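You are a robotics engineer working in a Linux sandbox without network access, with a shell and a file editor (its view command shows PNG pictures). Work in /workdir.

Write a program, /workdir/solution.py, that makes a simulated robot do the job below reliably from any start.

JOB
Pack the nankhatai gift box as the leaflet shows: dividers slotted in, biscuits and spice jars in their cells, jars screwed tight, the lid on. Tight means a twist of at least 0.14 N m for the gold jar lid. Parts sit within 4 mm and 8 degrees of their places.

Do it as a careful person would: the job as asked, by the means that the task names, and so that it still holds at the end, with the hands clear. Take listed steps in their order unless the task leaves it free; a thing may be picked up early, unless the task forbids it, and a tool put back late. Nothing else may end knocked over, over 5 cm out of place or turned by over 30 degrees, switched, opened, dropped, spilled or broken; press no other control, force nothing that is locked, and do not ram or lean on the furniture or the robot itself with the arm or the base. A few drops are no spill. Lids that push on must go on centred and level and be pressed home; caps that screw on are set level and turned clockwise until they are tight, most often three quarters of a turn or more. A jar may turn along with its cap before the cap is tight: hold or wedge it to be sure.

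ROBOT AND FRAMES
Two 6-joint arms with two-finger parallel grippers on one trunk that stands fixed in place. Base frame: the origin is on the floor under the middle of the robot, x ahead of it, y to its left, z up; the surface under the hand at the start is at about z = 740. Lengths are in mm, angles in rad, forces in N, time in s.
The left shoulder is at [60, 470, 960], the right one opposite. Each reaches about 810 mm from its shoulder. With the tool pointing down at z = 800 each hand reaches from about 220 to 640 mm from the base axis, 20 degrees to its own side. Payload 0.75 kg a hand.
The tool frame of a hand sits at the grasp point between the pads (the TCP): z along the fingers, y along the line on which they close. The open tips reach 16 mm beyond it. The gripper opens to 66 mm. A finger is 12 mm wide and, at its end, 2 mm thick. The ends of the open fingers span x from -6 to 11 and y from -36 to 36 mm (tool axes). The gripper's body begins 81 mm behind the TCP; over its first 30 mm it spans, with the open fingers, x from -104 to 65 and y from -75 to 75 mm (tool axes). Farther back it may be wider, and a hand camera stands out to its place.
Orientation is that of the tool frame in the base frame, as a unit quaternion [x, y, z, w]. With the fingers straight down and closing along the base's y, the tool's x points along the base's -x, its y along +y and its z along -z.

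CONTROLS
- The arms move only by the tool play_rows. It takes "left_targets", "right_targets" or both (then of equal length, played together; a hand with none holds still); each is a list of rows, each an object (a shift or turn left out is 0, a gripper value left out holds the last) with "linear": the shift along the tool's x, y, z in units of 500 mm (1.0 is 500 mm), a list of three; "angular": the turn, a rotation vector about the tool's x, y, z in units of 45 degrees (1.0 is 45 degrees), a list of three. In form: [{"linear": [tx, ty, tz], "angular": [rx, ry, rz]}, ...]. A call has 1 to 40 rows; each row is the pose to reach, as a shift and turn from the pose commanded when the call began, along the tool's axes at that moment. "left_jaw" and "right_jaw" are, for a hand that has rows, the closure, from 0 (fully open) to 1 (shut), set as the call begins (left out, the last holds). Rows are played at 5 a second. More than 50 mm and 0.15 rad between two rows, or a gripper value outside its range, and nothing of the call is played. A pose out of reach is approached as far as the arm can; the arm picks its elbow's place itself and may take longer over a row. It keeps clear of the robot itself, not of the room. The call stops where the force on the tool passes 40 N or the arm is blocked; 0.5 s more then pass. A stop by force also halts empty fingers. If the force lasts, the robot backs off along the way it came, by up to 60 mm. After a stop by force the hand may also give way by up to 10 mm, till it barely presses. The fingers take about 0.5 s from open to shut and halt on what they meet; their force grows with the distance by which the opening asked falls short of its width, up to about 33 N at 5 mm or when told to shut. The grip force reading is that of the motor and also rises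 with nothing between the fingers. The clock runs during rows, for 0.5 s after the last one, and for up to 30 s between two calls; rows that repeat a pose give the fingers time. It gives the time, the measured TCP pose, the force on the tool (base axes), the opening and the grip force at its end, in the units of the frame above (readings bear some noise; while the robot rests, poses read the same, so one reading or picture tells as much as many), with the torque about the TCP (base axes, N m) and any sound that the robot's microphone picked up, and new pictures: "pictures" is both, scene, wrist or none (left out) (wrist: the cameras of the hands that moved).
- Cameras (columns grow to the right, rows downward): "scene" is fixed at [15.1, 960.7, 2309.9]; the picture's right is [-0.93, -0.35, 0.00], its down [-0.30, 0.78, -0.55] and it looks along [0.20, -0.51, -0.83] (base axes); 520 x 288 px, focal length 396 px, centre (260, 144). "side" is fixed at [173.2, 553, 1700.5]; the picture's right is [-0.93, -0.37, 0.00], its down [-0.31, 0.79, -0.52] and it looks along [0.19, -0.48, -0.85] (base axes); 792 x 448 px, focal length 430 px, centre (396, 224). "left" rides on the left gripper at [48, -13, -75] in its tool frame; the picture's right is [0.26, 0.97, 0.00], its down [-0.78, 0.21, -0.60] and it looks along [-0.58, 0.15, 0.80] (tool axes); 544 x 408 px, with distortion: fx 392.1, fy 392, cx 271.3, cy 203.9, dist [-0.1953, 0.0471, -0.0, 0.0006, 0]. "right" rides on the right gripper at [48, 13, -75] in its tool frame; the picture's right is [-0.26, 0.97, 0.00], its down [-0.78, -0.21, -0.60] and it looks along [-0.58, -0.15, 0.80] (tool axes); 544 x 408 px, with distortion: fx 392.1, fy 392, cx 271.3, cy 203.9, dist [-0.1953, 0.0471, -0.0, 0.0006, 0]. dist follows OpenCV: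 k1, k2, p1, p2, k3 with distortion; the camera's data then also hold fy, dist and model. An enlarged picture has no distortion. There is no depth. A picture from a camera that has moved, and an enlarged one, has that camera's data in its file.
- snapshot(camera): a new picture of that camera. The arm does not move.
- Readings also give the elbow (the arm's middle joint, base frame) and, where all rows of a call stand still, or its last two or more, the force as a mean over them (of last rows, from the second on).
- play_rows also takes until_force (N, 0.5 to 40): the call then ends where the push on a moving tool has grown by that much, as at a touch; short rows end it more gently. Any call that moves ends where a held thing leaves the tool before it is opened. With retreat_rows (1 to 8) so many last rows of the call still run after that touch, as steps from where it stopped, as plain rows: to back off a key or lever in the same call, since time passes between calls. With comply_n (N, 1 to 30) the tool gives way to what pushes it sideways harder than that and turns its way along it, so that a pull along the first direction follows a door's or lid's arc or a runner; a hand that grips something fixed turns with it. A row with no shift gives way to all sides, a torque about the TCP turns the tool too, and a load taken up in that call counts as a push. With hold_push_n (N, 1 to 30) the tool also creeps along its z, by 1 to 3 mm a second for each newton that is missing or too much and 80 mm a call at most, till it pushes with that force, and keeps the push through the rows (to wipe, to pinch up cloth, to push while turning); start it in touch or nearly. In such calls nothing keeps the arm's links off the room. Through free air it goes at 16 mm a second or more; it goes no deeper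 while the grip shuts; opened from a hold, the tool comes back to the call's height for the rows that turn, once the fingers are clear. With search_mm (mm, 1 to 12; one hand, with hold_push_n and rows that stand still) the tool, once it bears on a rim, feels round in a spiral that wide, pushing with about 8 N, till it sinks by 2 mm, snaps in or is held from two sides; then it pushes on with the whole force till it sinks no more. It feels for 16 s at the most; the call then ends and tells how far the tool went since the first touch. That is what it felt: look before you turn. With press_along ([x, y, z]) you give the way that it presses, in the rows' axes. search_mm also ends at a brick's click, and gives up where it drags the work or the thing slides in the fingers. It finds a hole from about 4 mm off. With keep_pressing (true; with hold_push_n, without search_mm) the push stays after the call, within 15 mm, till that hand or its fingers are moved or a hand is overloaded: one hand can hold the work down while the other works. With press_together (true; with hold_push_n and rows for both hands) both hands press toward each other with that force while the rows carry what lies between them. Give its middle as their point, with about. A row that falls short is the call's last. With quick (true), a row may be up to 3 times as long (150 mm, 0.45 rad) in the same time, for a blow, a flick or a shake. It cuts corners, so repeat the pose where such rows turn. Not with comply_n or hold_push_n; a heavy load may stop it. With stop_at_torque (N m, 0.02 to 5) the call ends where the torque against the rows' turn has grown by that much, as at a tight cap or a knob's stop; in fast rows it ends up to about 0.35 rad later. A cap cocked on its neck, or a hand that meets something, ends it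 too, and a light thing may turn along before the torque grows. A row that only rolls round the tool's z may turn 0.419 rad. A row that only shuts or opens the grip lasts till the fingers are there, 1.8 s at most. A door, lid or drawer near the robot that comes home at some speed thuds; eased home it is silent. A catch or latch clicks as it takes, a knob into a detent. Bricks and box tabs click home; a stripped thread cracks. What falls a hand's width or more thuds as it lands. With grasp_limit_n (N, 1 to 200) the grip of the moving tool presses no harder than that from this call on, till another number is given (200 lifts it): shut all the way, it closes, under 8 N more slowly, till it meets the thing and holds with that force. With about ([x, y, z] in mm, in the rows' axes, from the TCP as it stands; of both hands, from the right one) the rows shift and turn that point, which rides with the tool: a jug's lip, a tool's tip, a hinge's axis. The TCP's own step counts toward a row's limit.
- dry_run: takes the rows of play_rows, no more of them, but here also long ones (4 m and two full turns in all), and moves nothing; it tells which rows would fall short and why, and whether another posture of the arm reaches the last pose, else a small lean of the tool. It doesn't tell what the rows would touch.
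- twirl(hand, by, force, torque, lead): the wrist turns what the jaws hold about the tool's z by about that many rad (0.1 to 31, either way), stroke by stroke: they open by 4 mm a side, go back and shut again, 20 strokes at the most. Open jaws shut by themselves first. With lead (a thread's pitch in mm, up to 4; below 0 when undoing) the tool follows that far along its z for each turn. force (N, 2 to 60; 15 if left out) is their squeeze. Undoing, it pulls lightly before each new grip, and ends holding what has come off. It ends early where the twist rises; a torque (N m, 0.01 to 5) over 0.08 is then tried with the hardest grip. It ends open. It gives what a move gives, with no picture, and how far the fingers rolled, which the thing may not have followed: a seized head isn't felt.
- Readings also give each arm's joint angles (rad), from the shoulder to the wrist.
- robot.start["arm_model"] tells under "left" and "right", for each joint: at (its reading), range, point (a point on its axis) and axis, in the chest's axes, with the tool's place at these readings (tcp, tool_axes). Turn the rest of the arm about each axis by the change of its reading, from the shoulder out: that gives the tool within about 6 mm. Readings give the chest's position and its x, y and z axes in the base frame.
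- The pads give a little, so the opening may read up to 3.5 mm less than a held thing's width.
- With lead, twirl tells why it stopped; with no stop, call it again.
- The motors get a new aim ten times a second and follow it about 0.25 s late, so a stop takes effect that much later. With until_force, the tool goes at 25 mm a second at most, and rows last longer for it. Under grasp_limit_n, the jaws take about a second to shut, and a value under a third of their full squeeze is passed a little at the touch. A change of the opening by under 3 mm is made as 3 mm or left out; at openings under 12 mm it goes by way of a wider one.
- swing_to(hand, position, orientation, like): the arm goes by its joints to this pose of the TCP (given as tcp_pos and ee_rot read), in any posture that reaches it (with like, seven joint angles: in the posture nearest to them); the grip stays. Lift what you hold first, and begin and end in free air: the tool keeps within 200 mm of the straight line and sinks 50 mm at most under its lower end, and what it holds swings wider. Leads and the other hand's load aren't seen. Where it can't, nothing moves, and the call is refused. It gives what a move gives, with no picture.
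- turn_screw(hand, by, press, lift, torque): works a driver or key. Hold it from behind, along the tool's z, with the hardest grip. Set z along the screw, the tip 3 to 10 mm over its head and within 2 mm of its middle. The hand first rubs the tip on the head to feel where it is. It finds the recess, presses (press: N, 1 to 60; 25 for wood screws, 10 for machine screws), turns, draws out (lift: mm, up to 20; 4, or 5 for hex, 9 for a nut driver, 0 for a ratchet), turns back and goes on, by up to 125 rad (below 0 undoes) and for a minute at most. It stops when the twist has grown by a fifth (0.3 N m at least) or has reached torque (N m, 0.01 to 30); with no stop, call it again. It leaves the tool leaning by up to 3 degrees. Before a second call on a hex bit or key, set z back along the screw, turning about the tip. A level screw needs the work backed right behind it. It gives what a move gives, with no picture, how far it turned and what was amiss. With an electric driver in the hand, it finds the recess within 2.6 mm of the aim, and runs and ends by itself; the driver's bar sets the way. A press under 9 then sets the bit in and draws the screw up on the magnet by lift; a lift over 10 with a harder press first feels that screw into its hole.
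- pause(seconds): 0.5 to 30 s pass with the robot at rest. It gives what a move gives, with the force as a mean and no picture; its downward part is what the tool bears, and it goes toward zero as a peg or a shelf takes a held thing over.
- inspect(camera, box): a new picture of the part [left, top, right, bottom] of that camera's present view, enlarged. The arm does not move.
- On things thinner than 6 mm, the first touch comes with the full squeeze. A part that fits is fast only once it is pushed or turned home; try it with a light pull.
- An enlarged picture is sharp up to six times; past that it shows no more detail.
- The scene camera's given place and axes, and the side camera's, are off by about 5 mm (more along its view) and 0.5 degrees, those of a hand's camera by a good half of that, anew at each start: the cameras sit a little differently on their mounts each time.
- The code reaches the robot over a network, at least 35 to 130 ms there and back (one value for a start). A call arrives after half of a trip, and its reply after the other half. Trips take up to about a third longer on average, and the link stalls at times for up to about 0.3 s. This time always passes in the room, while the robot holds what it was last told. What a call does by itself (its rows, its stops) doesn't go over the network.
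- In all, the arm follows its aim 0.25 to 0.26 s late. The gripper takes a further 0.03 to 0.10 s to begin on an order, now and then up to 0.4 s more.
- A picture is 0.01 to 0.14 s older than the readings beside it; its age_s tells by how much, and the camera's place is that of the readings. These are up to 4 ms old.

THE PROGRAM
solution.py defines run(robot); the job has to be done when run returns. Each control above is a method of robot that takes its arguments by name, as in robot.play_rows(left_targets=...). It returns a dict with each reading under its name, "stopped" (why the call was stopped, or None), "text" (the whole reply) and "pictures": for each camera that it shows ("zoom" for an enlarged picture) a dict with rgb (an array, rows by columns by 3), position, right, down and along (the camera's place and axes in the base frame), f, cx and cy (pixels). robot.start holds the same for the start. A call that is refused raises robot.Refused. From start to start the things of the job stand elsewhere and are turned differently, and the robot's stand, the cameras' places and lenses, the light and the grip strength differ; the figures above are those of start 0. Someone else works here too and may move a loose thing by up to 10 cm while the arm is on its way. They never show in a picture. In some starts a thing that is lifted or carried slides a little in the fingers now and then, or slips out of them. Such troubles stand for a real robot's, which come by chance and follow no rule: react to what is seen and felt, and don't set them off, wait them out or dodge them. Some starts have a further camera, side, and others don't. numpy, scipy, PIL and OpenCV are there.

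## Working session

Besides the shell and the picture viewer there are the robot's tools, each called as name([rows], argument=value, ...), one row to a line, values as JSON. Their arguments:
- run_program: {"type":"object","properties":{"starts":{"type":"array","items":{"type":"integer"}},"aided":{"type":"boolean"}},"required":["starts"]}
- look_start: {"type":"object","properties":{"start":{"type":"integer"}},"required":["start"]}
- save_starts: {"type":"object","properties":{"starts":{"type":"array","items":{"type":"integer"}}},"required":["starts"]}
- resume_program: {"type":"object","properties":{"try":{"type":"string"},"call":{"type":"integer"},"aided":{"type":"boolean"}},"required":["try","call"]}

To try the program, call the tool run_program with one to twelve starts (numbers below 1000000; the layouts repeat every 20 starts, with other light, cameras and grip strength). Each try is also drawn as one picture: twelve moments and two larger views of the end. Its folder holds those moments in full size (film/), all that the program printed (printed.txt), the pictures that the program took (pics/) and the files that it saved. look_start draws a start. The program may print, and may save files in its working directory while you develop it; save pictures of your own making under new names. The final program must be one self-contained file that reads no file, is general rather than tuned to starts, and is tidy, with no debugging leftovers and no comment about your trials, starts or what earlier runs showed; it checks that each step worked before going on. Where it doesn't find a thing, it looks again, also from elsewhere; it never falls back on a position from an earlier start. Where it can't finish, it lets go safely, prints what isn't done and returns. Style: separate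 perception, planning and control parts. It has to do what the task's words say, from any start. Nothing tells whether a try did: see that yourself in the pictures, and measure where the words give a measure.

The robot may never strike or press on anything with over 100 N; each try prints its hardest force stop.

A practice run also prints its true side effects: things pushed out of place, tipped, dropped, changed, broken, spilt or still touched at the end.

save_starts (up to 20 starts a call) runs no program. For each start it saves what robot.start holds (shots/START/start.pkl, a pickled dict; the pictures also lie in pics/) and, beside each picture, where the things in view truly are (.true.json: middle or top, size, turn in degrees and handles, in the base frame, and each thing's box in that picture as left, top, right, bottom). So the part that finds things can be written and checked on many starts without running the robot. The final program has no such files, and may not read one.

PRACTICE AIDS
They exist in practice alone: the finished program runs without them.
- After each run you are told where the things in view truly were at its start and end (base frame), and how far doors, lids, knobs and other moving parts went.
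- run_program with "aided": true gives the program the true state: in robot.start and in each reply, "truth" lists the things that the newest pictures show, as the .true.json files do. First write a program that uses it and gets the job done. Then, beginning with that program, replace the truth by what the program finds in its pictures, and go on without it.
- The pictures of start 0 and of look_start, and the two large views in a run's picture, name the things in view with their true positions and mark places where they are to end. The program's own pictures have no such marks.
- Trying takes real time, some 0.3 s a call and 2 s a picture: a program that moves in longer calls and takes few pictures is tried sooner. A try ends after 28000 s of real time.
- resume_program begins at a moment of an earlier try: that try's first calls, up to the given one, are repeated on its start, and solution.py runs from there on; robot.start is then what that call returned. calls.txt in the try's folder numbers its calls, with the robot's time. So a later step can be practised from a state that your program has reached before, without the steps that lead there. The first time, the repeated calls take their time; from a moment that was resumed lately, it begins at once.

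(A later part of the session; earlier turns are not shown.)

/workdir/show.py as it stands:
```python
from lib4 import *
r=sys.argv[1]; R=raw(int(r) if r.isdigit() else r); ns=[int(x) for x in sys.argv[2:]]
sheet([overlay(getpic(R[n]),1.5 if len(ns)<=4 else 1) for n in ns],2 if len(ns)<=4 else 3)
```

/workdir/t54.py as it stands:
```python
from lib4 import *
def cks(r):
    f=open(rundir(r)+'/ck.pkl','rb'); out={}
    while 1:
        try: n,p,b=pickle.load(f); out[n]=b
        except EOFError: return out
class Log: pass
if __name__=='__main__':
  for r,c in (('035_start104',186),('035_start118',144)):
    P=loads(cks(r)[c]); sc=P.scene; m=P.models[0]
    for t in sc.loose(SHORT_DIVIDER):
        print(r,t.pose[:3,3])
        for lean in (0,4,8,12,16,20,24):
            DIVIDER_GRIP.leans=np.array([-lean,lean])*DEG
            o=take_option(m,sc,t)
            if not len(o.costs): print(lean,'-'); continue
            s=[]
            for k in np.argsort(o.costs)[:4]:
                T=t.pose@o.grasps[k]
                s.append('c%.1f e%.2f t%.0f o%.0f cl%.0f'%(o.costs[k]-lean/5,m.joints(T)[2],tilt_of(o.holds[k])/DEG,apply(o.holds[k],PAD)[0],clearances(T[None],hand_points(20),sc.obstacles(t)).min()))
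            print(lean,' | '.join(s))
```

```bash
cd /workdir; sed -n 296,346p runs/038_start127/dev.txt | cut -c1-220; echo; sed -n 420,545p runs/038_start127/dev.txt | cut -c1-150
```

```text
STEP 12 clove jar screwed tight call 425 t 818 real 1387
SLIDE left [464.7 115. ] -95 -> [320.  80.] -180 16
  p99 box 410/515 w0.72 [-0.0 -0.3 0.3 -0.1 -0.2 -0.0] 
     move c429 [-0.6 -0.4 0.7 0.0 0.3 0.1] e1.66 tilt 0 gap 20.2
     shut c430 7.7 [0.4 -0.2 -0.1 -0.2 0.1 -0.0]
     move c434 [0.5 -0.2 -2.5 0.1 0.1 -0.1] e1.38 tilt 0 gap 17.6
  p100 box 420/546 w0.74 [-0.2 -1.2 0.8 -0.1 0.3 0.4] 
    p100 in box saffron jar 79/99 [-1.8 -0.1 0.1 -0.0 -0.0 1.0] moved [0.3 0.6]  
    p100 in box pistachio jar 49/82 [-0.9 0.2 0.0 -0.0 -0.0 1.5] moved [ 1.2 -0.3]  
    p100 in box clove jar 55/67 [-1.4 -0.6 0.0 0.0 -0.0 -0.5] moved [1.  0.5]  
  p101 box 173/195 w0.73 [-0.0 -1.6 0.8 -0.1 0.0 0.0] 
  p101 refit jar lid 50/51 [-0.6 0.4 -0.1 0.2 -0.1 -0.0] 
     move c439 [-0.4 1.5 -1.9 0.3 0.2 0.3] e1.69 tilt 0 gap 53.9
     move c440 [-0.6 -1.7 -0.1 0.1 -0.2 -0.2] e1.68 tilt 0 gap 53.9
     move c441 [-0.1 -0.4 -1.3 -0.1 -0.1 0.1] e1.69 tilt 0 gap 53.9
     shut c442 40.7 [-0.0 0.4 0.1 -0.1 0.2 -0.2]
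     stroke False [-0.1  0.8 -4.1] q2.84 gap 40.7 : -4 1 3 5 -2 -4 -2 -1 0 -4 -2 1 1 -0 -0 1 1 -1 -0
     move c464 [-1.0 1.7 -0.4 0.2 0.2 -0.1] e1.69 tilt 1 gap 53.7
     move c467 [0.4 0.9 -2.1 0.3 0.3 0.1] e1.69 tilt 0 gap 53.7
     move c468 [-0.6 0.4 -2.0 0.1 -0.2 0.2] e1.70 tilt 0 gap 53.7
     shut c469 40.7 [-0.2 0.1 0.2 -0.0 0.2 -0.2]
     stroke True [-0.9  2.4 -3.3] q-1.69 gap 41.1 : -4 4 14 11 16 15 23 19
     move c479 [-0.8 0.0 0.3 -0.2 0.5 -0.4] e1.70 tilt 0 gap 40.9
     move c480 [-1.4 2.3 -0.4 -0.2 0.4 -0.4] e1.70 tilt 0 gap 40.9
     move c481 [1.1 -0.6 1.1 0.1 -0.3 0.2] e1.68 tilt 0 gap 40.9
     move c482 [0.7 -2.0 0.5 -0.3 -0.1 0.4] e1.68 tilt 0 gap 40.9
     move c485 [-0.8 1.6 -1.8 0.4 0.3 -0.3] e1.67 tilt 0 gap 53.9
  p102 box 441/577 w0.74 [0.0 -0.6 0.6 -0.2 0.1 -3.2] 
    p102 in box saffron jar 81/87 [-1.6 -1.2 0.1 -0.0 -0.0 0.4] moved [-0.2  1. ]  
    p102 in box pistachio jar 56/82 [-0.9 -0.4 0.0 -0.0 -0.0 0.8] moved [0.  0.6]  
    p102 in box clove jar 57/67 [-0.3 3.5 0.0 -0.0 -0.0 -0.6] moved [ 0.8 -2.9]  OFF
  p103 box 412/539 w0.71 [0.5 -0.2 0.4 -0.2 0.0 -0.1] 
    p103 in box clove jar 50/64 [0.2 4.5 0.0 -0.0 -0.0 -0.5] moved [-0.6 -0.9]  OFF
  p104 box 405/528 w0.68 [-0.3 -0.2 0.5 -0.2 0.1 -0.0] 
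    p104 in box clove jar 52/78 [-0.2 4.2 0.0 -0.0 -0.0 -1.0] moved [0.4 0.3]  OFF
*** The clove jar isn't in its place.
STEP 6 clove jar in its place call 491 t 933 real 1606
  locate left clove jar [260.1  73.4 746.3]
  p105 resting 56/71 [0.7 -0.1 -2.5 -0.0 0.0 -2.2] z 743.8
  p106 box 308/403 w0.62 [-0.1 1.0 0.8 -0.1 0.2 0.2] 
  p106 refit clove jar 56/64 [-1.2 -0.3 2.6 -0.2 0.6 2.1] 
     move c496 [1.3 -0.9 2.7 -0.2 -0.1 0.1] e1.65 tilt 1 gap 53.9
     move c497 [-0.9 -0.7 1.2 -0.3 -0.2 0.4] e1.67 tilt 1 gap 53.9
     shut c498 40.5 [-0.2 0.2 -0.5 0.0 -0.0 0.0]
     move c499 [0.4 -0.6 -1.0 0.0 -0.0 -0.2] e1.69 tilt 1 gap 40.5
     move c502 [-1.6 3.7 -4.4 0.8 0.3 0.0] e1.68 tilt 1 gap 54.3
  p107 box 440/587 w0.73 [0.1 -0.3 0.5 -0.2 0.2 -0.1] 
    p107 in box saffron jar 81/87 [-1.4 -1.1 0.1 -0.0 -0.0 0.9] moved [-0.2 -0.1]  
    p107 in box pistachio jar 55/83 [-0.8 -0.4 0.0 -0.0 -0.0 1.7] moved [-0. -0.]  
    p107 in box clove jar 52/66 [0.0 0.3 -0.0 -0.0 0.0 -0.2] moved [-0.  -0.3]  
STEP 15 cardamom biscuit in its place call 504 t 949 real 1630

STEP 18 cocoa biscuit in its place call 575 t 1091 real 1809
SLIDE left [321.3  76. ] 178 -> [320.  80.] 0 30
  p122 box 425/548 w0.75 [0.7 -0.5 0.7 -0.1 0.2 0.1] 
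     move c580 [0.5 -0.7 -1.2 0.2 -0.2 -0.0] e1.60 tilt 0 gap 20.5
     shut c581 7.7 [-0.0 0.3 -0.2 -0.0 0.1 -0.0]
     move c586 [-1.1 1.0 -2.1 0.1 0.4 0.1] e1.29 tilt 1 gap 17.6
  p123 box 322/430 w0.71 [-3.2 2.6 0.5 -0.2 0.0 1.1] 
    p123 in box saffron jar 50/65 [-1.0 -0.6 0.0 0.0 -0.0 0.5] moved [0.3 0.4]  
    p123 in box pistachio jar 49/80 [0.0 -1.2 -0.0 0.0 -0.0 1.5] moved [0.9 0.2]  
    p123 in box cocoa biscuit 66/96 [-1.7 -0.5 -0.0 0.0 -0.0 0.1] moved [-2.1 -1.2]  
    p123 in box cardamom biscuit 55/93 [-0.0 3.2 -0.0 0.0 -0.0 0.1] moved [1.2 1. ]  OFF
  p124 box 177/197 w0.81 [-0.8 0.5 0.4 0.0 -0.0 -0.0] 
    p124 in box cardamom biscuit 84/96 [-1.3 2.7 -0.0 0.0 -0.0 0.1] moved [-1.2 -0.6]  OFF
  p125 box 228/271 w0.75 [1.0 -0.6 0.0 -0.2 -0.2 -0.1] 
    p125 in box cardamom biscuit 45/86 [-1.1 3.3 -0.0 0.0 -0.0 0.1] moved [0.2 0.6]  OFF
*** The cardamom biscuit isn't in its place.
    p125 in box clove jar 87/98 [0.3 1.3 -0.0 0.0 0.0 0.4] moved [0.7 0.7]  
    p125 in box rose biscuit 65/96 [0.7 0.8 -0.0 0.0 0.0 -0.2] moved [0.4 1.1]  
  locate right cocoa biscuit [384.9 -73.5 747.3]
  p126 resting 68/96 [1.2 -0.3 -1.3 0.0 0.0 0.0] z 746.0
  p127 refit cocoa biscuit 46/67 [0.0 -0.0 0.9 0.1 -0.2 -0.0] 
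     move c598 [-1.1 1.0 1.9 0.2 0.1 0.2] e1.54 tilt 12 gap 61.6
     move c599 [-0.7 1.7 0.6 0.2 0.0 0.4] e1.55 tilt 12 gap 61.6
     shut c600 47.7 [0.3 -1.5 -2.2 -0.2 -0.1 -0.3]
     move c601 [-1.3 -2.5 -3.8 -0.5 0.1 0.0] e1.55 tilt 12 gap 47.7
  p128 held 18/56 33/53 32/53 34/54 [-2.2 -0.3 0.1 0.0 -5.9 -0.0] 
  p128 box 79/92 w0.79 [-0.2 -0.3 -0.2 0.0 -0.0 0.3] 
  p129 held 31/53 32/54 36/56 36/48 [-2.5 0.2 -3.4 0.1 -6.8 0.0] 
  p129 box 82/97 w0.79 [-0.1 -0.1 -0.2 0.0 0.0 -0.0] 
  p130 held 25/49 29/53 26/50 29/53 [0.1 0.0 0.0 0.0 -0.0 0.0] 
  p130 box 146/193 w0.68 [0.1 -0.1 -0.2 0.1 0.1 -0.5] 
     move c608 [-0.8 0.2 -0.8 -0.2 0.2 0.1] e0.54 tilt 1 gap 47.7
     move c609 [1.0 -0.5 -0.4 0.0 -0.2 -0.2] e0.57 tilt 1 gap 47.7
     move c610 [0.3 -1.3 -1.0 -0.1 -0.1 -0.2] e0.58 tilt 1 gap 47.7
     move c611 [0.3 -1.3 -1.1 -0.1 -0.1 -0.2] e0.58 tilt 1 gap 47.7
     move c612 [1.0 -0.4 -1.0 -0.2 -0.0 0.1] e0.56 tilt 1 gap 47.7
     move c613 [-0.4 0.5 -2.1 0.3 0.2 -0.1] e0.58 tilt 1 gap 47.7
  lower 3.4 [-0.5 0.6 3.4 0.3 0.2 -0.1]
  p131 box 346/439 w0.71 [-0.5 1.0 0.1 0.1 0.1 0.2] 
    p131 in box saffron jar 61/84 [-0.6 -0.6 0.0 -0.0 -0.0 1.1] moved [0.4 0. ]  
    p131 in box pistachio jar 72/98 [0.5 -0.1 -0.0 -0.0 -0.0 0.4] moved [0.4 1.1]  
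    p131 in box cocoa biscuit 39/85 [-0.3 0.8 0.0 0.0 -0.0 -0.1] moved [0.4 0.6]  
    p131 in box cocoa biscuit 22/40 [-2.3 -1.0 -0.0 0.0 -0.0 0.1] moved [-0.5 -0.5]  
    p131 in box clove jar 81/90 [0.7 1.4 -0.0 0.0 0.0 0.5] moved [0.4 0.1]  
    p131 in box rose biscuit 28/69 [0.6 0.4 -0.0 0.0 -0.0 -0.2] moved [-0.  -0.4]  
STEP 15 cardamom biscuit in its place call 618 t 1184 real 1952
  locate left cardamom biscuit [371.6 150.2 746.3]
  p132 resting 81/96 [0.2 -0.7 -0.4 -0.0 -0.0 -0.0] z 745.9
  p133 box 143/183 w0.70 [0.4 -0.1 0.7 0.0 -0.2 0.2] 
  p133 refit cardamom biscuit 75/96 [-0.3 -0.1 0.9 -0.0 -0.2 0.0] 
     move c624 [-0.6 1.0 -0.8 0.3 0.0 -0.1] e1.43 tilt 12 gap 53.9
     move c625 [-0.3 0.8 0.1 0.3 0.0 -0.0] e1.43 tilt 12 gap 53.9
     shut c626 41.6 [-1.4 0.9 -2.8 -0.1 -0.1 0.1]
     move c627 [-0.3 0.5 -0.7 -0.0 0.0 0.1] e1.43 tilt 12 gap 41.6
     move c630 [-1.3 0.3 -2.4 -0.1 0.3 -0.0] e1.43 tilt 12 gap 51.7
  p134 box 372/477 w0.74 [0.5 -0.4 0.7 -0.1 -0.0 -0.1] 
    p134 in box saffron jar 51/65 [-1.0 -0.6 0.0 0.0 -0.0 0.2] moved [-0.4 -0. ]  
    p134 in box pistachio jar 47/81 [-0.1 -0.8 -0.0 0.0 -0.0 1.1] moved [-0.6 -0.7]  
    p134 in box cocoa biscuit 46/78 [-0.8 1.2 -0.0 0.0 -0.0 -0.1] moved [-0.5  0.4]  
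    p134 in box cocoa biscuit 62/96 [-1.7 -0.6 -0.0 0.0 -0.0 0.1] moved [0.5 0.4]  
    p134 in box cardamom biscuit 55/92 [0.3 0.4 -0.0 -0.0 -0.0 -0.0] moved [0.3 0.4]  
    p134 in box clove jar 87/99 [0.5 1.1 -0.0 0.0 0.0 0.1] moved [-0.1 -0.3]  
    p134 in box rose biscuit 56/96 [0.8 0.7 -0.0 0.0 0.0 -0.2] moved [0.1 0.3]  
STEP 16 cardamom biscuit in its place call 632 t 1210 real 1981
  locate right cardamom biscuit [ 317.5 -152.6  749.9]
  p135 resting 85/96 [0.1 0.0 -2.1 -0.0 0.0 -0.0] z 747.8
  p136 refit cardamom biscuit 48/72 [0.1 -0.1 0.5 0.1 -0.2 0.0] 
     move c638 [0.4 -0.2 0.6 0.3 -0.2 -0.4] e1.94 tilt 6 gap 61.8
     move c639 [-0.4 0.0 -1.6 -0.1 0.1 -0.0] e1.94 tilt 6 gap 61.8
     shut c640 48.2 [-0.4 0.1 -0.5 -0.0 -0.0 0.4]
     move c641 [-0.9 -0.2 -1.7 -0.2 0.3 0.0] e1.93 tilt 6 gap 48.2
  p137 held 32/54 32/51 32/52 32/50 [-0.4 -0.2 -0.2 -0.0 -0.0 0.0] 
  p137 box 124/159 w0.75 [-0.5 0.5 0.1 -0.1 0.0 -0.0] 
     move c644 [0.3 -0.6 -1.9 -0.5 0.2 -0.1] e1.30 tilt 6 gap 48.2
     move c645 [1.1 1.4 1.4 -0.0 -0.0 -0.2] e1.31 tilt 6 gap 48.2
     move c646 [0.9 2.0 0.2 0.2 -0.3 0.1] e1.31 tilt 6 gap 48.2
     move c647 [0.6 1.5 -0.0 0.2 -0.2 0.1] e1.31 tilt 6 gap 48.2
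     move c648 [-0.6 -1.7 -2.1 -0.4 0.0 0.1] e1.32 tilt 6 gap 48.2
     move c649 [-1.1 -0.5 -0.7 -0.0 0.1 0.1] e1.32 tilt 6 gap 48.2
  lower 4.8 [-1.2 -0.6 4.8 -0.0 0.1 0.1]
  p138 box 320/409 w0.70 [-1.3 -0.1 -0.4 0.1 0.1 0.0] 
    p138 in box saffron jar 58/84 [-0.2 -0.7 0.0 -0.0 -0.0 1.3] moved [ 0.8 -0. ]  
    p138 in box pistachio jar 67/97 [0.5 -0.2 -0.0 -0.0 -0.0 0.1] moved [0.6 0.6]  
    p138 in box cardamom biscuit 66/96 [-0.2 0.3 -0.0 -0.0 0.0 0.1] moved [0.  0.1]  
    p138 in box cocoa biscuit 35/87 [-0.6 1.2 0.0 0.0 -0.0 -0.1] moved [ 0.2 -0. ]  
    p138 in box cocoa biscuit 21/43 [-1.9 -0.8 -0.0 0.0 -0.0 0.1] moved [-0.2 -0.2]  
    p138 in box cardamom biscuit 31/66 [-0.9 0.1 -0.0 0.0 -0.0 0.0] moved [-1.2 -0.4]  
    p138 in box clove jar 79/90 [0.3 1.4 -0.0 0.0 0.0 0.2] moved [-0.2  0.2]  
    p138 in box rose biscuit 33/71 [0.7 0.7 -0.0 0.0 -0.0 -0.2] moved [-0.2 -0. ]  
STEP 17 rose biscuit in its place call 654 t 1245 real 2025
  locate right rose biscuit [ 396.2 -237.4  749.4]
  p139 resting 83/96 [0.8 0.1 -2.2 -0.0 0.0 0.0] z 747.2
  p140 refit rose biscuit 46/73 [-0.5 -0.7 1.1 0.2 -0.3 0.0] 
     move c659 [0.5 0.5 -0.3 0.1 -0.1 -0.0] e1.93 tilt 6 gap 62.9
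     move c660 [-0.9 -0.1 -0.2 0.1 0.1 0.0] e1.94 tilt 6 gap 62.9
     shut c661 48.2 [-0.4 -0.2 -0.5 0.0 0.0 0.0]
     move c662 [-2.3 -1.6 -2.4 -0.3 0.5 -0.1] e1.94 tilt 6 gap 48.2
  p141 held 32/55 39/54 40/54 39/52 [-2.9 -0.3 -0.2 -0.0 -7.5 0.0] 
  p141 box 129/159 w0.78 [1.7 0.2 1.3 0.1 -0.1 -0.0] 
  p142 held 31/54 39/59 39/59 39/60 [-1.1 -0.2 0.8 -0.0 -2.7 -0.0] 
  p142 box 101/131 w0.67 [-0.4 -0.6 -0.3 0.2 0.1 -0.1] 
     move c667 [0.6 -0.9 -3.4 -0.8 0.4 -0.0] e1.06 tilt 4 gap 48.2
     move c668 [0.7 -1.2 -2.0 -0.0 -0.0 0.0] e1.09 tilt 4 gap 48.2
     move c669 [-0.0 0.1 2.3 0.3 -0.1 0.1] e1.09 tilt 4 gap 48.2
     move c670 [0.3 1.9 3.5 0.7 -0.3 0.1] e1.09 tilt 4 gap 48.2
     move c671 [-0.3 1.8 2.9 0.6 -0.1 -0.1] e1.09 tilt 4 gap 48.2
     move c672 [-0.7 -0.2 1.3 -0.2 0.2 -0.1] e1.09 tilt 4 gap 48.2
  lower 6.8 [-0.8 -0.3 6.8 -0.2 0.2 -0.1]
  p143 box 320/397 w0.74 [-0.3 -0.1 -0.3 -0.0 0.1 0.3] 
    p143 in box saffron jar 56/84 [-0.4 -0.8 0.0 -0.0 -0.0 1.8] moved [-0.2 -0.1]  
    p143 in box pistachio jar 60/97 [0.7 -0.1 -0.0 -0.0 -0.0 0.7] moved [0.1 0.1]  
    p143 in box cardamom biscuit 69/96 [-0.2 0.4 -0.0 -0.0 0.0 0.1] moved [-0.   0.1]  
    p143 in box cocoa biscuit 29/85 [-0.3 1.5 0.0 0.0 -0.0 -0.1] moved [0.3 0.3] BAD 
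  p144 box 178/210 w0.80 [0.4 -0.1 0.0 0.1 0.2 -0.1] 
    p144 in box cocoa biscuit 44/91 [-0.7 1.0 -0.0 0.0 -0.0 -0.1] moved [-0.1 -0.2]  
    p144 in box cocoa biscuit 22/43 [-2.7 -0.8 -0.0 0.0 0.0 0.1] moved [-0.8 -0.1]  
    p144 in box cardamom biscuit 26/60 [-1.6 -0.1 -0.0 0.0 -0.0 0.0] moved [-0.7 -0.2]  
    p144 in box clove jar 80/90 [-0.0 1.5 -0.0 0.0 0.0 0.6] moved [-0.4  0.1]  
    p144 in box rose biscuit 32/70 [0.1 0.7 -0.0 0.0 -0.0 -0.2] moved [-0.5 -0. ]  
    p144 in box rose biscuit 58/96 [2.3 3.2 0.0 -0.0 0.0 -0.1] moved [2.8 2.9]  OFF
  p145 box 229/298 w0.73 [-0.1 0.4 -0.0 0.2 0.1 0.1] 
    p145 in box rose biscuit 51/96 [2.2 3.2 0.0 0.0 -0.0 -0.1] moved [-0.1  0. ]  OFF
  p146 box 275/326 w0.76 [0.2 0.3 -0.1 0.1 0.0 -0.1] 
    p146 in box rose biscuit 50/92 [1.8 3.3 0.0 0.0 -0.0 -0.1] moved [-0.4  0.1]  OFF
*** The rose biscuit isn't in its place.
*** Not done: rose biscuit in its place; box lid in its place.
```

```bash
cd /workdir; python3 show.py 038_start138 142 143 145 146; cat t53.py | head -30
```

```text
from lib4 import *
def truths(r):
    f=open(rundir(r)+'/truth.pkl','rb'); out={}
    while 1:
        try: n,t=pickle.load(f); out[n]=t
        except EOFError: return out
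def inbox(tr,name):
    b=next((x for x in tr if x['name']=='gift box'),None)
    if b is None: return []
    B=flat_pose(*b['centre'][:2],TABLE,b['yaw']*DEG); out=[]
    for x in tr:
        if name in x['name']:
            p=apply(inverse(B),x['centre'])
            if abs(p[:2]).max()<100: out.append((p,wrapped(x['yaw']-b['yaw'],90),x['tilt']))
    return out
def cell(p): return p[:2]-np.round(p[:2]/[62.5,57.5])*[62.5,57.5]
if __name__=='__main__':
  for r in sys.argv[1:]:
    T=truths(r); R=raw(r); print('==',r); last=None
    for n,v in R.items():
        if v[1].endswith('check_box/find_box') and n in T:
            s=' '.join('%s%s%+d'%(k[0],np.round(cell(p)).astype(int).tolist(),y) for k in ('saffron','pistachio','clove') for p,y,t in inbox(T[n],k)).replace(' ','').replace('p',' p').replace('c',' c')
            if s!=last: print(n,v[1][:8],s)
            last=s
```

View /workdir/v/o.png

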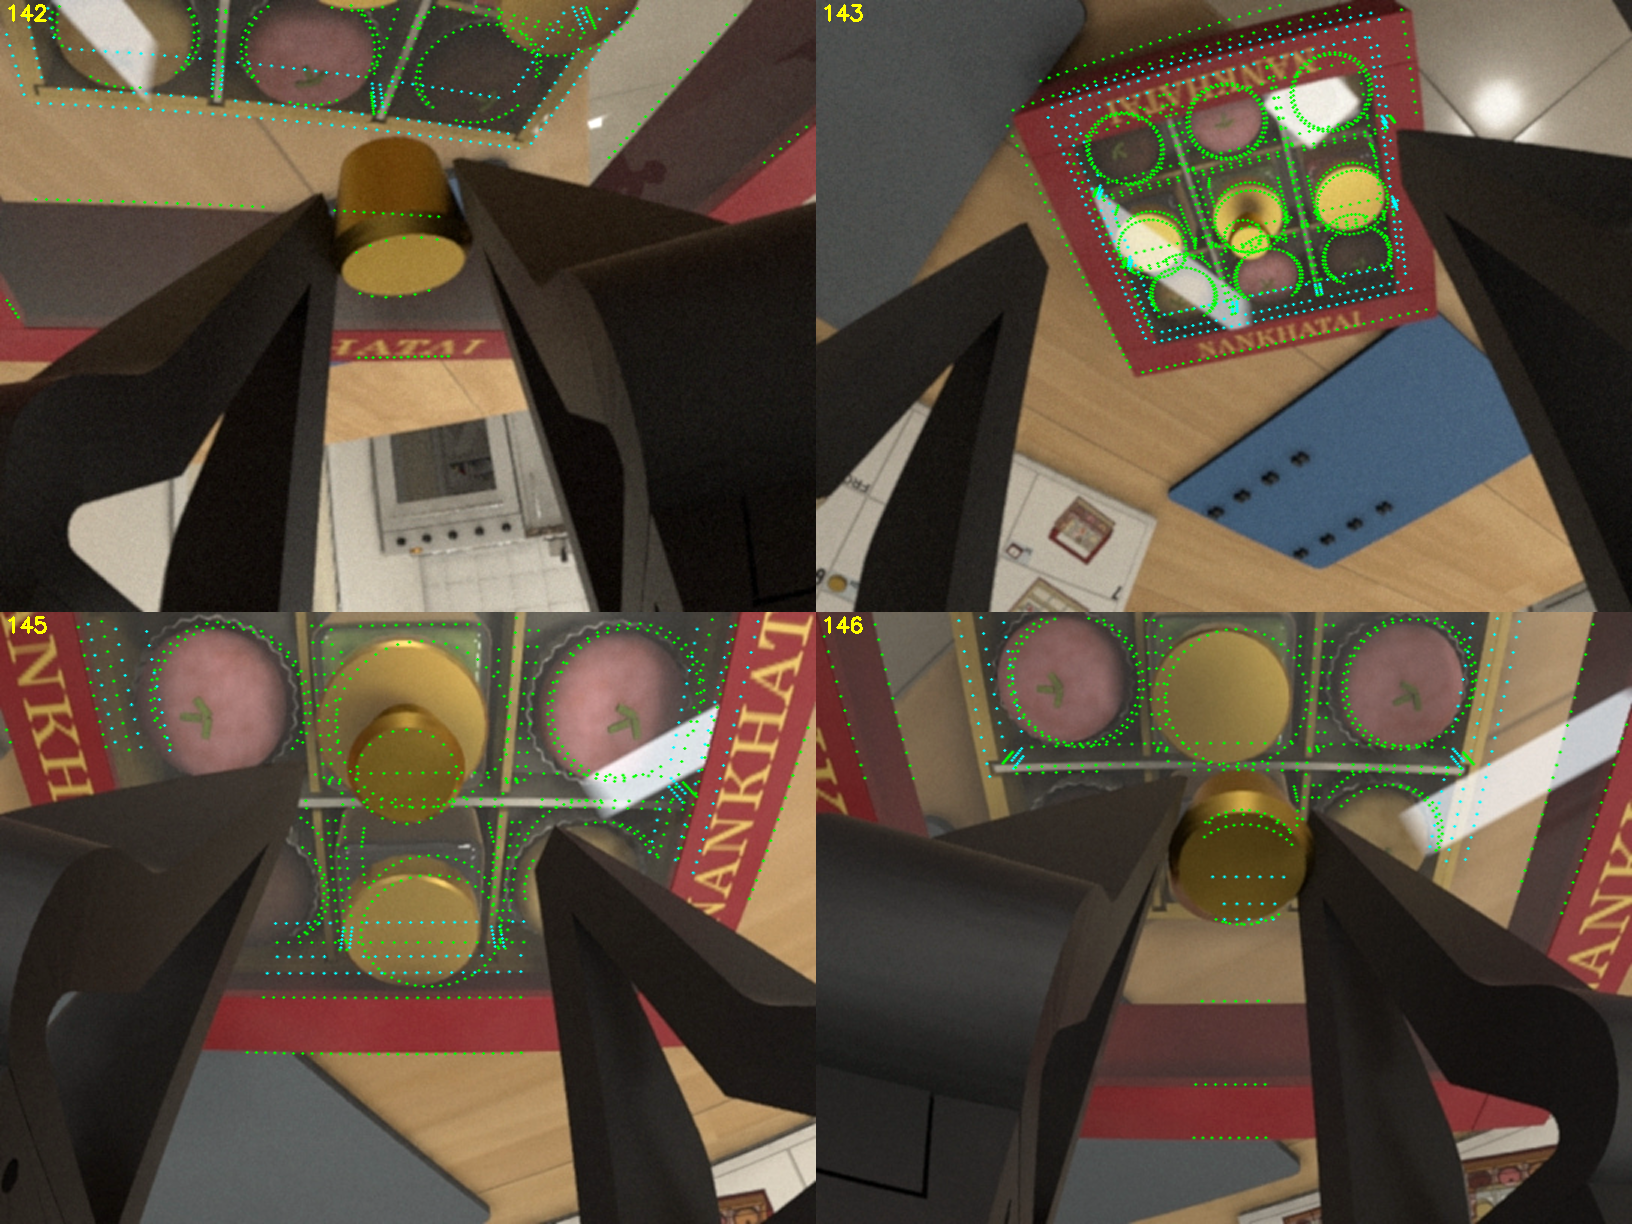

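```bash
cd /workdir; ls runs/038_start137 runs/038_start137/film | head -40; cat runs/038_start137/printed.txt; tail -5 runs/038_start137/calls.txt; cat t65.py
```

```text
runs/038_start137:
calls.txt
ck.pkl
dev.txt
ff.pkl
film
film.png
pics
pics.pkl
printed.txt
solution.py
truth.pkl

runs/038_start137/film:
00_0s.png
01_26s.png
02_66s.png
03_91s.png
04_117s.png
05_176s.png
06_241s.png
07_302s.png
08_376s.png
09_467s.png
10_608s.png
11_727s.png
The long divider has caught on something.
Trouble: the right arm stopped: stopped in row 4 (right hand): the force on the tool passed its limit at 40 N (the readings are from after the stop); the commanded pose is now the measured one.
Trouble: the right arm stopped: stopped in row 5 (right hand): the force on the tool passed its limit at 44 N (the readings are from after the stop); the commanded pose is now the measured one.
Trouble: the right arm stopped: stopped in row 4 (right hand): the force on the tool passed its limit at 43 N (the readings are from after the stop); the commanded pose is now the measured one.
Trouble: the right arm stopped: stopped in row 4 (right hand): the force on the tool passed its limit at 41 N (the readings are from after the stop); the commanded pose is now the measured one.
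Not done: lid on the saffron jar; lid on the pistachio jar; lid on the clove jar; saffron jar screwed tight; pistachio jar screwed tight; clove jar screwed tight; cocoa biscuit in its place; rose biscuit in its place; cardamom biscuit in its place; cardamom biscuit in its place; rose biscuit in its place; cocoa biscuit in its place; box lid in its place.
403 718.1 s play_rows
404 719.8 s play_rows
405 723.1 s play_rows
406 723.2 s snapshot
407 727.0 s play_rows
from t54 import *
import os
import json
from multiprocessing import Pool
def one(r):
    try: K=cks(r); R=raw(r); P=loads(K[min(K)])
    except Exception as e: return ['%s fail %s'%(r,e)]
    sc=P.scene; ps=[getpic(v) for v in R.values() if v[1]=='survey'][:18]; out=[]
    if not ps: return []
    tr=json.load(open('/workdir/shots/%d/pics/000_scene.true.json'%(int(r.split('start')[1])%20))); tr=tr if isinstance(tr,list) else tr['things']
    sc.things=[t for t in sc.things if t.shape is LID]
    for kind in (JAR_CAP,CARDAMOM):
        for spot in [s for s in spots_of(kind,ps) if sc.is_vacant(s[:3,3]) and clearest(ps,s[:3,3],1)][:7]:
            pt=spot[:3,3]; f=fit_resting(clearest(ps,pt,4),kind.shape,spot,sc.supports(kind.shape,pt),sc.screens())
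            if not f.good(kind.shape.proof*.85,20): continue
            t=min(tr,key=lambda t:norm(t['centre'][:2]-pt[:2])); name=t['name'] if norm(t['centre'][:2]-pt[:2])<25 else '?'
            out.append((kind.name[:7],name[:10],round(f.share,2),round(f.pose[2,3]-max(sc.supports(kind.shape,pt)),1),round(tilt_of(f.pose)/DEG),r))
    return out
if __name__=='__main__':
    rs=[os.path.basename(d) for d in sorted(glob.glob('/workdir/runs/03[158]_*'))]
    A=sum(Pool(8).map(one,rs),[]); pickle.dump(A,open('err.pkl','wb'))
    import collections; G=collections.defaultdict(list)
    for a in A:
        if isinstance(a,str): print(a[:80])
        else: G[a[:2]].append(a[2:])
    for k,v in sorted(G.items()): print(k,len(v),' '.join('%.2f/%.0f/%d'%x[:3] for x in sorted(v)))
```

```bash
cd /workdir; ls runs | wc -l; grep -l "slipped out\|left the\|leaves the" runs/*/printed.txt; grep -h "Trouble\|trouble\|Giving" runs/0[23]*/printed.txt | sed 's/[0-9.]\+/N/g' | cut -c1-110 | sort | uniq -c | sort -rn
```

```text
79
runs/029_start42/printed.txt
runs/029_start45/printed.txt
runs/030_start63/printed.txt
runs/031_start80/printed.txt
runs/031_start86/printed.txt
runs/032_start82/printed.txt
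runs/035_start103/printed.txt
runs/035_start107/printed.txt
runs/035_start116/printed.txt
runs/037_start107/printed.txt
runs/038_start123/printed.txt
      9 Trouble: the short divider is no longer where it wasN
      9 More trouble: the left hand has no place to look fromN
      7 Trouble: the short divider won't go inN
      6 Trouble: the left hand has shut to N mm instead of N mmN
      6 Trouble: the left hand has no place to look fromN
      5 Trouble: the short divider isn't seen clearlyN
      5 Trouble: the right arm stopped: stopped in row N (right hand): the held thing left the tool; the commanded pos
      4 Trouble: the right arm stopped: stopped in row N (right hand): the force on the tool passed its limit at N N (
      4 Trouble: the left arm stopped: stopped in row N (left hand): the held thing left the tool; the commanded pose 
      4 Trouble: the clove jar isn't seen clearlyN
      3 Trouble: the box is not to be foundN
      2 Trouble: the right hand has shut to N mm instead of N mmN
      2 Trouble: the pistachio jar has slipped outN
      2 Trouble: the left arm stopped: stopped in row N (left hand): the force on the tool passed its limit at N N (th
      2 Trouble: the jar lid is no longer where it wasN
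      2 Trouble: the clove jar is no longer where it wasN
      2 Giving up: the left arm stopped: stopped in row N (left hand): the held thing left the tool; the commanded pos
      1 Trouble: the rose biscuit is no longer where it wasN
      1 Trouble: the pistachio jar is no longer where it wasN
      1 Trouble: the jar lid won't go inN
      1 Trouble: the box lid won't go inN
      1 More trouble: the left arm stopped: stopped in row N (left hand): the force on the tool passed its limit at N 
      1 More trouble: the box is not to be foundN
      1 <run_path>NTrouble: the short divider is no longer where it was
      1     raise Trouble(f"the {thingNkindNname} is no longer where it was")
```

```bash
cd /workdir; for r in 029_start42 029_start45 030_start63 031_start80 031_start86 032_start82 035_start103 035_start107 035_start116 037_start107 038_start123; do echo "== $r"; f=runs/$r/dev.txt; [ -f $f ] || f=runs/$r/printed.txt; grep -n -B4 -A7 "\*\*\*.*\(slipped out\|left the\)" $f | grep -v "in box\| box [0-9]\|!!" | cut -c1-150 | head -14; done
```

```text
== 029_start42
144-     move c257 [-1.2 -0.4 -0.4 0.0 0.3 -0.1] e1.08 tilt 0 gap 13.9
145-     move c258 [0.2 -0.4 0.5 0.1 0.0 -0.2] e1.08 tilt 0 gap 13.9
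146-     shut c259 1.3 [0.8 -0.4 -0.2 -0.2 -0.2 0.2]
148:*** Trouble: the left arm stopped: stopped in row 5 (left hand): the held thing left the tool; the commanded pose is now the measured one.
150-  p90 stock [('short ', 654, -74, 745, 0)] missing ['rose biscuit', 'cardamom biscuit']
151-  p91 stock [] missing ['rose biscuit', 'cardamom biscuit']
152-  p92 stock [] missing ['rose biscuit', 'cardamom biscuit']
153-STEP 2 short divider in its place call 273 t 456 real 583
154-  locate right short divider [654.2 -74.2 745.4]
155-  p93 resting 33/102 [2.1 4.8 -0.0 0.0 0.0 -0.2] z 745.4
== 029_start45
62-     move c132 [0.1 1.0 -0.6 0.1 0.3 0.1] e1.47 tilt 0 gap 20.0
63-     move c133 [2.1 0.6 1.7 -0.0 -0.3 -0.0] e1.47 tilt 0 gap 20.0
64-     shut c134 1.3 [-0.5 -0.2 -0.3 0.0 0.2 0.0]
66:*** Trouble: the left arm stopped: stopped in row 5 (left hand): the held thing left the tool; the commanded pose is now the measured one.
68-  p52 stock [('long d', 532, 344, 746, 0)] missing []
69-STEP 0 long divider in its place call 144 t 244 real 337
70-  locate left long divider [532.  343.9 746.1]
71-  p53 resting 106/111 [-0.4 2.7 2.5 0.0 0.0 -0.1] z 748.6
72-  p54 refit long divider 42/51 [-0.4 0.0 0.3 -0.0 0.2 0.1] 
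73-     move c149 [-0.2 0.3 0.4 -0.2 -0.1 -0.0] e1.47 tilt 0 gap 20.4
== 030_start63
298-     move c369 [1.4 0.7 1.2 -0.1 -0.3 0.2] e0.91 tilt 26 gap 54.0
299-     move c370 [6.2 -3.7 14.3 -0.9 -1.4 -0.1] e0.90 tilt 26 gap 54.9
300-     shut c371 42.1 [-2.3 -4.6 5.1 -0.4 -0.4 -1.1]
301-     move c372 [-3.5 3.5 -14.5 1.0 1.7 0.3] e0.88 tilt 26 gap 0.0
302:*** Trouble: the pistachio jar has slipped out.
305-*** Not done: 14 steps, from 'pistachio jar in its place' on.
306-END calls 381 pics 105 t 621 real 966
== 031_start80
384-     move c530 [-2.0 0.8 -2.0 0.0 0.7 -0.1] e1.99 tilt 6 gap 63.0
385-     shut c531 47.5 [0.8 0.4 -0.6 0.2 -0.3 -0.0]
386-     move c532 [1.0 0.1 -0.1 -0.1 -0.1 -0.0] e1.98 tilt 6 gap 47.5
388:*** Trouble: the right arm stopped: stopped in row 7 (right hand): the held thing left the tool; the commanded pose is now the measured one.
== 031_start86
314-     move c465 [2.5 -0.2 1.1 0.1 -0.1 -0.5] e0.82 tilt 0 gap 53.9
315-     shut c466 40.3 [0.4 0.4 -0.2 0.3 0.0 -0.2]
316-     press 10 [0.4 0.1 -1.6 -0.3 0.0 0.2] [-5.6, -6.0, 17.7]
318:*** Trouble: the right arm stopped: stopped in row 4 (right hand): the held thing left the tool; the commanded pose is now the measured one.
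323-STEP 12 clove jar screwed tight call 481 t 804 real 1149
324-SLIDE left [397.8  60.1] -89 -> [330.  -5.] -180 19
== 032_start82
17-     press 10 [-1.3 1.8 -0.5 0.2 0.1 -0.2] [2.1, -2.8, 6.5]
19-j0_12 [('gift box', [391.0, 67.0, 753.0], 0, 179.0, [740.0, 767.0]), ('square saffron jar', [332.0, 66.0, 768.0], 0, 179.0, [746.0, 790.0]), ('squa
21:*** Giving up: the left arm stopped: stopped in row 3 (left hand): the held thing left the tool; the commanded pose is now the measured one.
22-*** Not done: 10 steps, from 'saffron jar screwed tight' on.
23-END calls 390 pics 94 t 618 real 192
== 035_start103
302-     stroke False [ 2.1 -2.7 -5.8] -2.6:21(-2.1) -2.5:23(-3.5) -2.4:12(-5.8)
303-     move c439 [0.8 -1.2 -1.9 -0.2 0.1 0.0] e1.39 tilt 0 gap 53.9
304-     shut c440 40.2 [-0.4 0.4 0.4 0.1 -0.2 0.1]
306:*** Trouble: the right arm stopped: stopped in row 1 (right hand): the held thing left the tool; the commanded pose is now the measured one.
311-STEP 12 clove jar screwed tight call 455 t 782 real 1186
313-  p96 refit jar lid 56/57 [-0.4 -0.1 -2.0 0.1 -0.0 -0.0] 
--
319-     stroke False [-0.  -1.2 -6. ] -2.6:24(-4.0) -2.5:19(-6.0)
320-     move c476 [-0.7 0.5 0.7 0.1 0.0 0.3] e1.44 tilt 0 gap 54.2
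321-     shut c477 40.6 [0.4 0.9 1.1 0.2 0.1 -0.4]
323:*** Trouble: the right arm stopped: stopped in row 5 (right hand): the held thing left the tool; the commanded pose is now the measured one.
328-STEP 11 pistachio jar screwed tight call 492 t 836 real 1268
330-  p98 refit jar lid 52/56 [-0.8 0.1 0.6 -0.1 0.1 -0.0] 
--
== 035_start107
305-     stroke False [-0.5 -2.  -5.2] -2.6:6(-4.2) -2.5:11(-5.2)
306-     move c441 [-0.4 -1.6 0.9 -0.2 -0.0 0.1] e1.31 tilt 0 gap 54.0
307-     shut c442 40.2 [0.3 0.4 0.5 -0.0 0.0 -0.0]
309:*** Trouble: the left arm stopped: stopped in row 5 (left hand): the held thing left the tool; the commanded pose is now the measured one.
314-STEP 10 saffron jar screwed tight call 450 t 802 real 1195
316-  p96 refit jar lid 53/59 [-2.8 1.2 -2.0 0.1 -0.2 0.0] 
== 035_start116
167-     wiggle [1.1 -2.1 7.1 -0.4 -0.5 -0.2]
168-     move c247 [1.4 -2.2 10.3 -0.5 -0.6 0.2] e0.92 tilt 15 gap 41.4
169-  lower inf [1.8 -2.6 10.2 -0.5 -0.6 0.2]
170-*** The pistachio jar has caught on something.
171:*** Trouble: the pistachio jar has slipped out.
175-STEP 5 pistachio jar in its place call 257 t 436 real 665
176-  locate left pistachio jar [424.9  99.5 747.5]
177-  p72 resting 79/92 [-3.5 1.5 0.2 0.0 -0.0 0.4] z 747.7
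178-  p73 refit pistachio jar 77/86 [-0.3 1.4 0.1 1.0 0.1 0.6] 
== 037_start107
40:*** Giving up: the left arm stopped: stopped in row 4 (left hand): the held thing left the tool; the commanded pose is now the measured one.
41-*** Not done: saffron jar screwed tight; pistachio jar screwed tight; clove jar screwed tight; cocoa biscuit in its place; rose biscuit in its plac
42-END calls 370 pics 90 t 678 real 142
== 038_start123
127-     move c203 [1.6 -0.7 1.2 -0.2 -0.1 -0.1] e1.58 tilt 1 gap 66.0
128-     shut c204 45.1 [-0.3 0.3 -1.2 -0.0 0.0 0.1]
129-     move c205 [-1.7 2.6 -4.2 0.3 0.8 0.1] e1.58 tilt 1 gap 45.1
131:*** Trouble: the left arm stopped: stopped in row 5 (left hand): the held thing left the tool; the commanded pose is now the measured one.
133-STEP 5 pistachio jar in its place call 212 t 408 real 755
134-  locate left pistachio jar [404.4 136.8 749.9]
135-  p65 resting 35/92 [1.1 -6.9 2.6 9.6 1.5 -1.1] z 753.0
136-  p66 resting 39/91 [1.9 9.5 -2.2 0.0 0.0 2.1] z 747.8
137-*** Trouble: the pistachio jar is no longer where it was.
```

```bash
cd /workdir; sed -n 380,420p runs/031_start80/dev.txt | grep -v "in box" | cut -c1-160; echo; sed -n 122,165p runs/038_start123/dev.txt | grep -v "in box" | cut -c1-160; sed -n 140,175p runs/029_start42/dev.txt | cut -c1-160
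```

```text
  locate right rose biscuit [ 389.5 -335.2  749.4]
  p115 resting 86/96 [0.3 -0.3 -0.6 -0.0 -0.0 0.0] z 748.5
  p116 refit rose biscuit 54/92 [0.2 0.4 0.6 -0.1 -0.2 -0.0] 
     move c529 [0.5 -1.7 -0.1 -0.0 -0.1 0.1] e1.99 tilt 6 gap 63.0
     move c530 [-2.0 0.8 -2.0 0.0 0.7 -0.1] e1.99 tilt 6 gap 63.0
     shut c531 47.5 [0.8 0.4 -0.6 0.2 -0.3 -0.0]
     move c532 [1.0 0.1 -0.1 -0.1 -0.1 -0.0] e1.98 tilt 6 gap 47.5
   !! 533 stopped in row 7 (right hand): the held thing left the tool; the commanded pose is now the measured one ['stopped in row 7 (right hand): the held thin
*** Trouble: the right arm stopped: stopped in row 7 (right hand): the held thing left the tool; the commanded pose is now the measured one.
  p117 box 282/465 [-0.5 -0.3 0.0 0.1 0.2 0.4] 
STEP 16 cardamom biscuit in its place call 539 t 926 real 1258
  locate right cardamom biscuit [ 316.2 -253.   748.3]
  p118 resting 93/96 [-0.7 -0.6 0.2 -0.0 0.0 0.0] z 748.5
  p119 refit cardamom biscuit 75/96 [0.1 -0.4 0.5 0.0 -0.1 0.0] 
     move c544 [0.7 -0.5 0.2 -0.0 0.0 -0.0] e1.97 tilt 12 gap 63.0
     move c545 [-0.6 0.0 -0.2 -0.1 0.0 -0.1] e1.98 tilt 12 gap 63.0
     shut c546 48.2 [-0.6 -0.2 -1.1 0.0 -0.1 -0.1]
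     move c547 [-1.3 -0.4 -1.7 -0.2 0.3 0.1] e1.97 tilt 12 gap 48.2
  p120 held 42/71 [-0.3 -0.3 -0.5 -0.0 -0.0 -0.0] 43/77 [-1.7 -0.3 -0.6 0.0 -4.5 0.0] 
  p120 box 140/170 [0.5 0.6 -0.9 0.2 0.3 -0.1] 
     move c550 [0.5 -1.1 -0.4 0.2 -0.2 -0.2] e1.52 tilt 12 gap 48.2
     move c551 [0.1 0.0 -1.3 -0.1 0.1 0.1] e1.51 tilt 12 gap 48.2
     move c552 [0.1 0.5 0.8 -0.1 -0.2 -0.1] e1.52 tilt 12 gap 48.2
     move c553 [-0.0 -0.1 -0.2 -0.2 -0.1 0.1] e1.52 tilt 12 gap 48.2
  lower True [0.0 -0.2 2.3 -0.2 -0.1 0.1]
  p121 box 282/453 [-0.4 -0.3 0.2 0.1 0.2 -0.1] 
STEP 13 cocoa biscuit in its place call 558 t 958 real 1297
  locate right cocoa biscuit [ 359.6 -158.   746.5]

STEP 5 pistachio jar in its place call 197 t 388 real 729
  locate left pistachio jar [414.6 168.5 749.8]
  p62 resting 84/92 [-4.7 1.3 0.4 0.0 -0.1 1.5] z 750.2
  p63 refit pistachio jar 76/84 [-1.1 -0.3 -0.3 -0.1 0.9 -0.5] 
     move c202 [-1.9 1.0 -0.1 0.1 0.1 0.1] e1.58 tilt 1 gap 66.0
     move c203 [1.6 -0.7 1.2 -0.2 -0.1 -0.1] e1.58 tilt 1 gap 66.0
     shut c204 45.1 [-0.3 0.3 -1.2 -0.0 0.0 0.1]
     move c205 [-1.7 2.6 -4.2 0.3 0.8 0.1] e1.58 tilt 1 gap 45.1
   !! 206 stopped in row 5 (left hand): the held thing left the tool; the commanded pose is now the measured one ['stopped in row 5 (left hand): the held thing 
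*** Trouble: the left arm stopped: stopped in row 5 (left hand): the held thing left the tool; the commanded pose is now the measured one.
  p64 box 462/694 w0.56 [-0.5 0.4 -0.0 0.2 0.1 0.0] 
STEP 5 pistachio jar in its place call 212 t 408 real 755
  locate left pistachio jar [404.4 136.8 749.9]
  p65 resting 35/92 [1.1 -6.9 2.6 9.6 1.5 -1.1] z 753.0
  p66 resting 39/91 [1.9 9.5 -2.2 0.0 0.0 2.1] z 747.8
*** Trouble: the pistachio jar is no longer where it was.
  p67 box 475/693 w0.56 [0.5 -0.5 0.1 0.2 -0.0 -0.1] 
  p68 stock [('pistac', 406, 158, 749, 0)] missing []
STEP 5 pistachio jar in its place call 224 t 420 real 771
  locate left pistachio jar [405.6 157.6 749.5]
  p69 resting 86/92 [0.6 0.2 0.7 -0.0 -0.1 89.1] z 750.2
  p70 refit pistachio jar 78/84 [-0.5 1.5 -0.0 1.3 0.1 0.3] 
     move c229 [-1.0 1.3 0.7 -0.1 0.1 0.3] e1.56 tilt 1 gap 66.0
     move c230 [0.3 -1.0 2.7 -0.1 -0.5 -0.1] e1.56 tilt 1 gap 66.0
     shut c231 45.1 [-0.5 0.1 -1.6 0.1 0.1 -0.0]
     move c232 [-2.0 1.7 -5.7 0.4 0.4 -0.2] e1.56 tilt 1 gap 45.1
  p71 held 72/79 76/88 76/88 76/88 [0.1 -0.1 0.3 0.0 0.1 0.0] 
  p71 box 188/255 w0.66 [-0.4 0.1 -0.0 0.2 0.1 0.1] 
     move c235 [3.5 1.1 -0.1 -0.1 -0.1 0.1] e1.03 tilt 0 gap 45.1
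     move c236 [0.5 1.4 -0.2 0.4 0.1 0.2] e1.03 tilt 0 gap 45.1
     move c237 [0.8 0.5 -0.3 0.2 -0.1 -0.1] e1.03 tilt 0 gap 45.1
     move c238 [0.9 -1.0 -0.6 -0.4 -0.1 -0.2] e1.04 tilt 0 gap 45.1
     move c239 [1.0 -1.3 1.9 -0.5 -0.2 -0.0] e1.05 tilt 0 gap 45.1
     press 1.5 [1.1 -1.5 1.7 -0.5 -0.2 -0.0] [-3.7, 4.5, 7.3]
     press 1.5 [1.0 -1.5 1.7 -0.5 -0.2 -0.0] [-2.2, 3.8, 6.9]
  lower 1.6 [1.1 -1.8 1.6 -0.5 -0.2 -0.0]
  p72 box 455/678 w0.58 [-0.3 0.0 -0.1 0.2 0.1 0.0] 
STEP 4 saffron jar in its place call 246 t 450 real 808
  locate left saffron jar [423.9 256.8 749.6]
  p73 resting 87/92 [-4.7 0.8 0.5 -0.0 -0.1 89.8] z 750.2
  p74 refit saffron jar 75/85 [-0.6 0.6 -0.6 0.6 0.2 0.7] 
     move c251 [0.2 0.2 2.7 -0.2 -0.0 0.0] e1.79 tilt 1 gap 66.0
     move c252 [-0.7 -0.3 -1.4 -0.3 -0.1 -0.1] e1.81 tilt 1 gap 66.0
STEP 2 short divider in its place call 252 t 420 real 541
  locate left short divider [438.5  63.8 753.4]
  p87 resting 85/91 [-4.2 3.6 0.7 0.0 -0.0 0.0] z 751.6
  p88 refit short divider 28/42 [1.5 -0.0 0.3 0.0 0.1 0.1] 
     move c257 [-1.2 -0.4 -0.4 0.0 0.3 -0.1] e1.08 tilt 0 gap 13.9
     move c258 [0.2 -0.4 0.5 0.1 0.0 -0.2] e1.08 tilt 0 gap 13.9
     shut c259 1.3 [0.8 -0.4 -0.2 -0.2 -0.2 0.2]
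   !! 260 stopped in row 5 (left hand): the held thing left the tool; the commanded pose is now the measured one ['stopped in row 5 (left hand): the held thing 
*** Trouble: the left arm stopped: stopped in row 5 (left hand): the held thing left the tool; the commanded pose is now the measured one.
  p89 box 396/525 [0.6 0.6 -0.0 -0.1 0.0 0.2] 
  p90 stock [('short ', 654, -74, 745, 0)] missing ['rose biscuit', 'cardamom biscuit']
  p91 stock [] missing ['rose biscuit', 'cardamom biscuit']
  p92 stock [] missing ['rose biscuit', 'cardamom biscuit']
STEP 2 short divider in its place call 273 t 456 real 583
  locate right short divider [654.2 -74.2 745.4]
  p93 resting 33/102 [2.1 4.8 -0.0 0.0 0.0 -0.2] z 745.4
  p94 resting 22/102 [4.4 -0.2 -0.1 -0.0 0.0 -0.1] z 745.4
*** Trouble: the short divider is no longer where it was.
  p95 box 395/532 [-0.4 0.5 -0.0 0.0 0.1 -0.2] 
  p96 stock [] missing ['short divider', 'rose biscuit', 'cardamom biscuit']
  p97 stock [] missing ['short divider', 'rose biscuit', 'cardamom biscuit']
  p98 stock [('short ', 744, -156, 746, 0)] missing ['rose biscuit', 'cardamom biscuit']
*** Not done: short divider in its place; saffron jar in its place; pistachio jar in its place; clove jar in its place; lid on the saffron jar; lid on the pista
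END calls 293 pics 98 t 500 real 627
```

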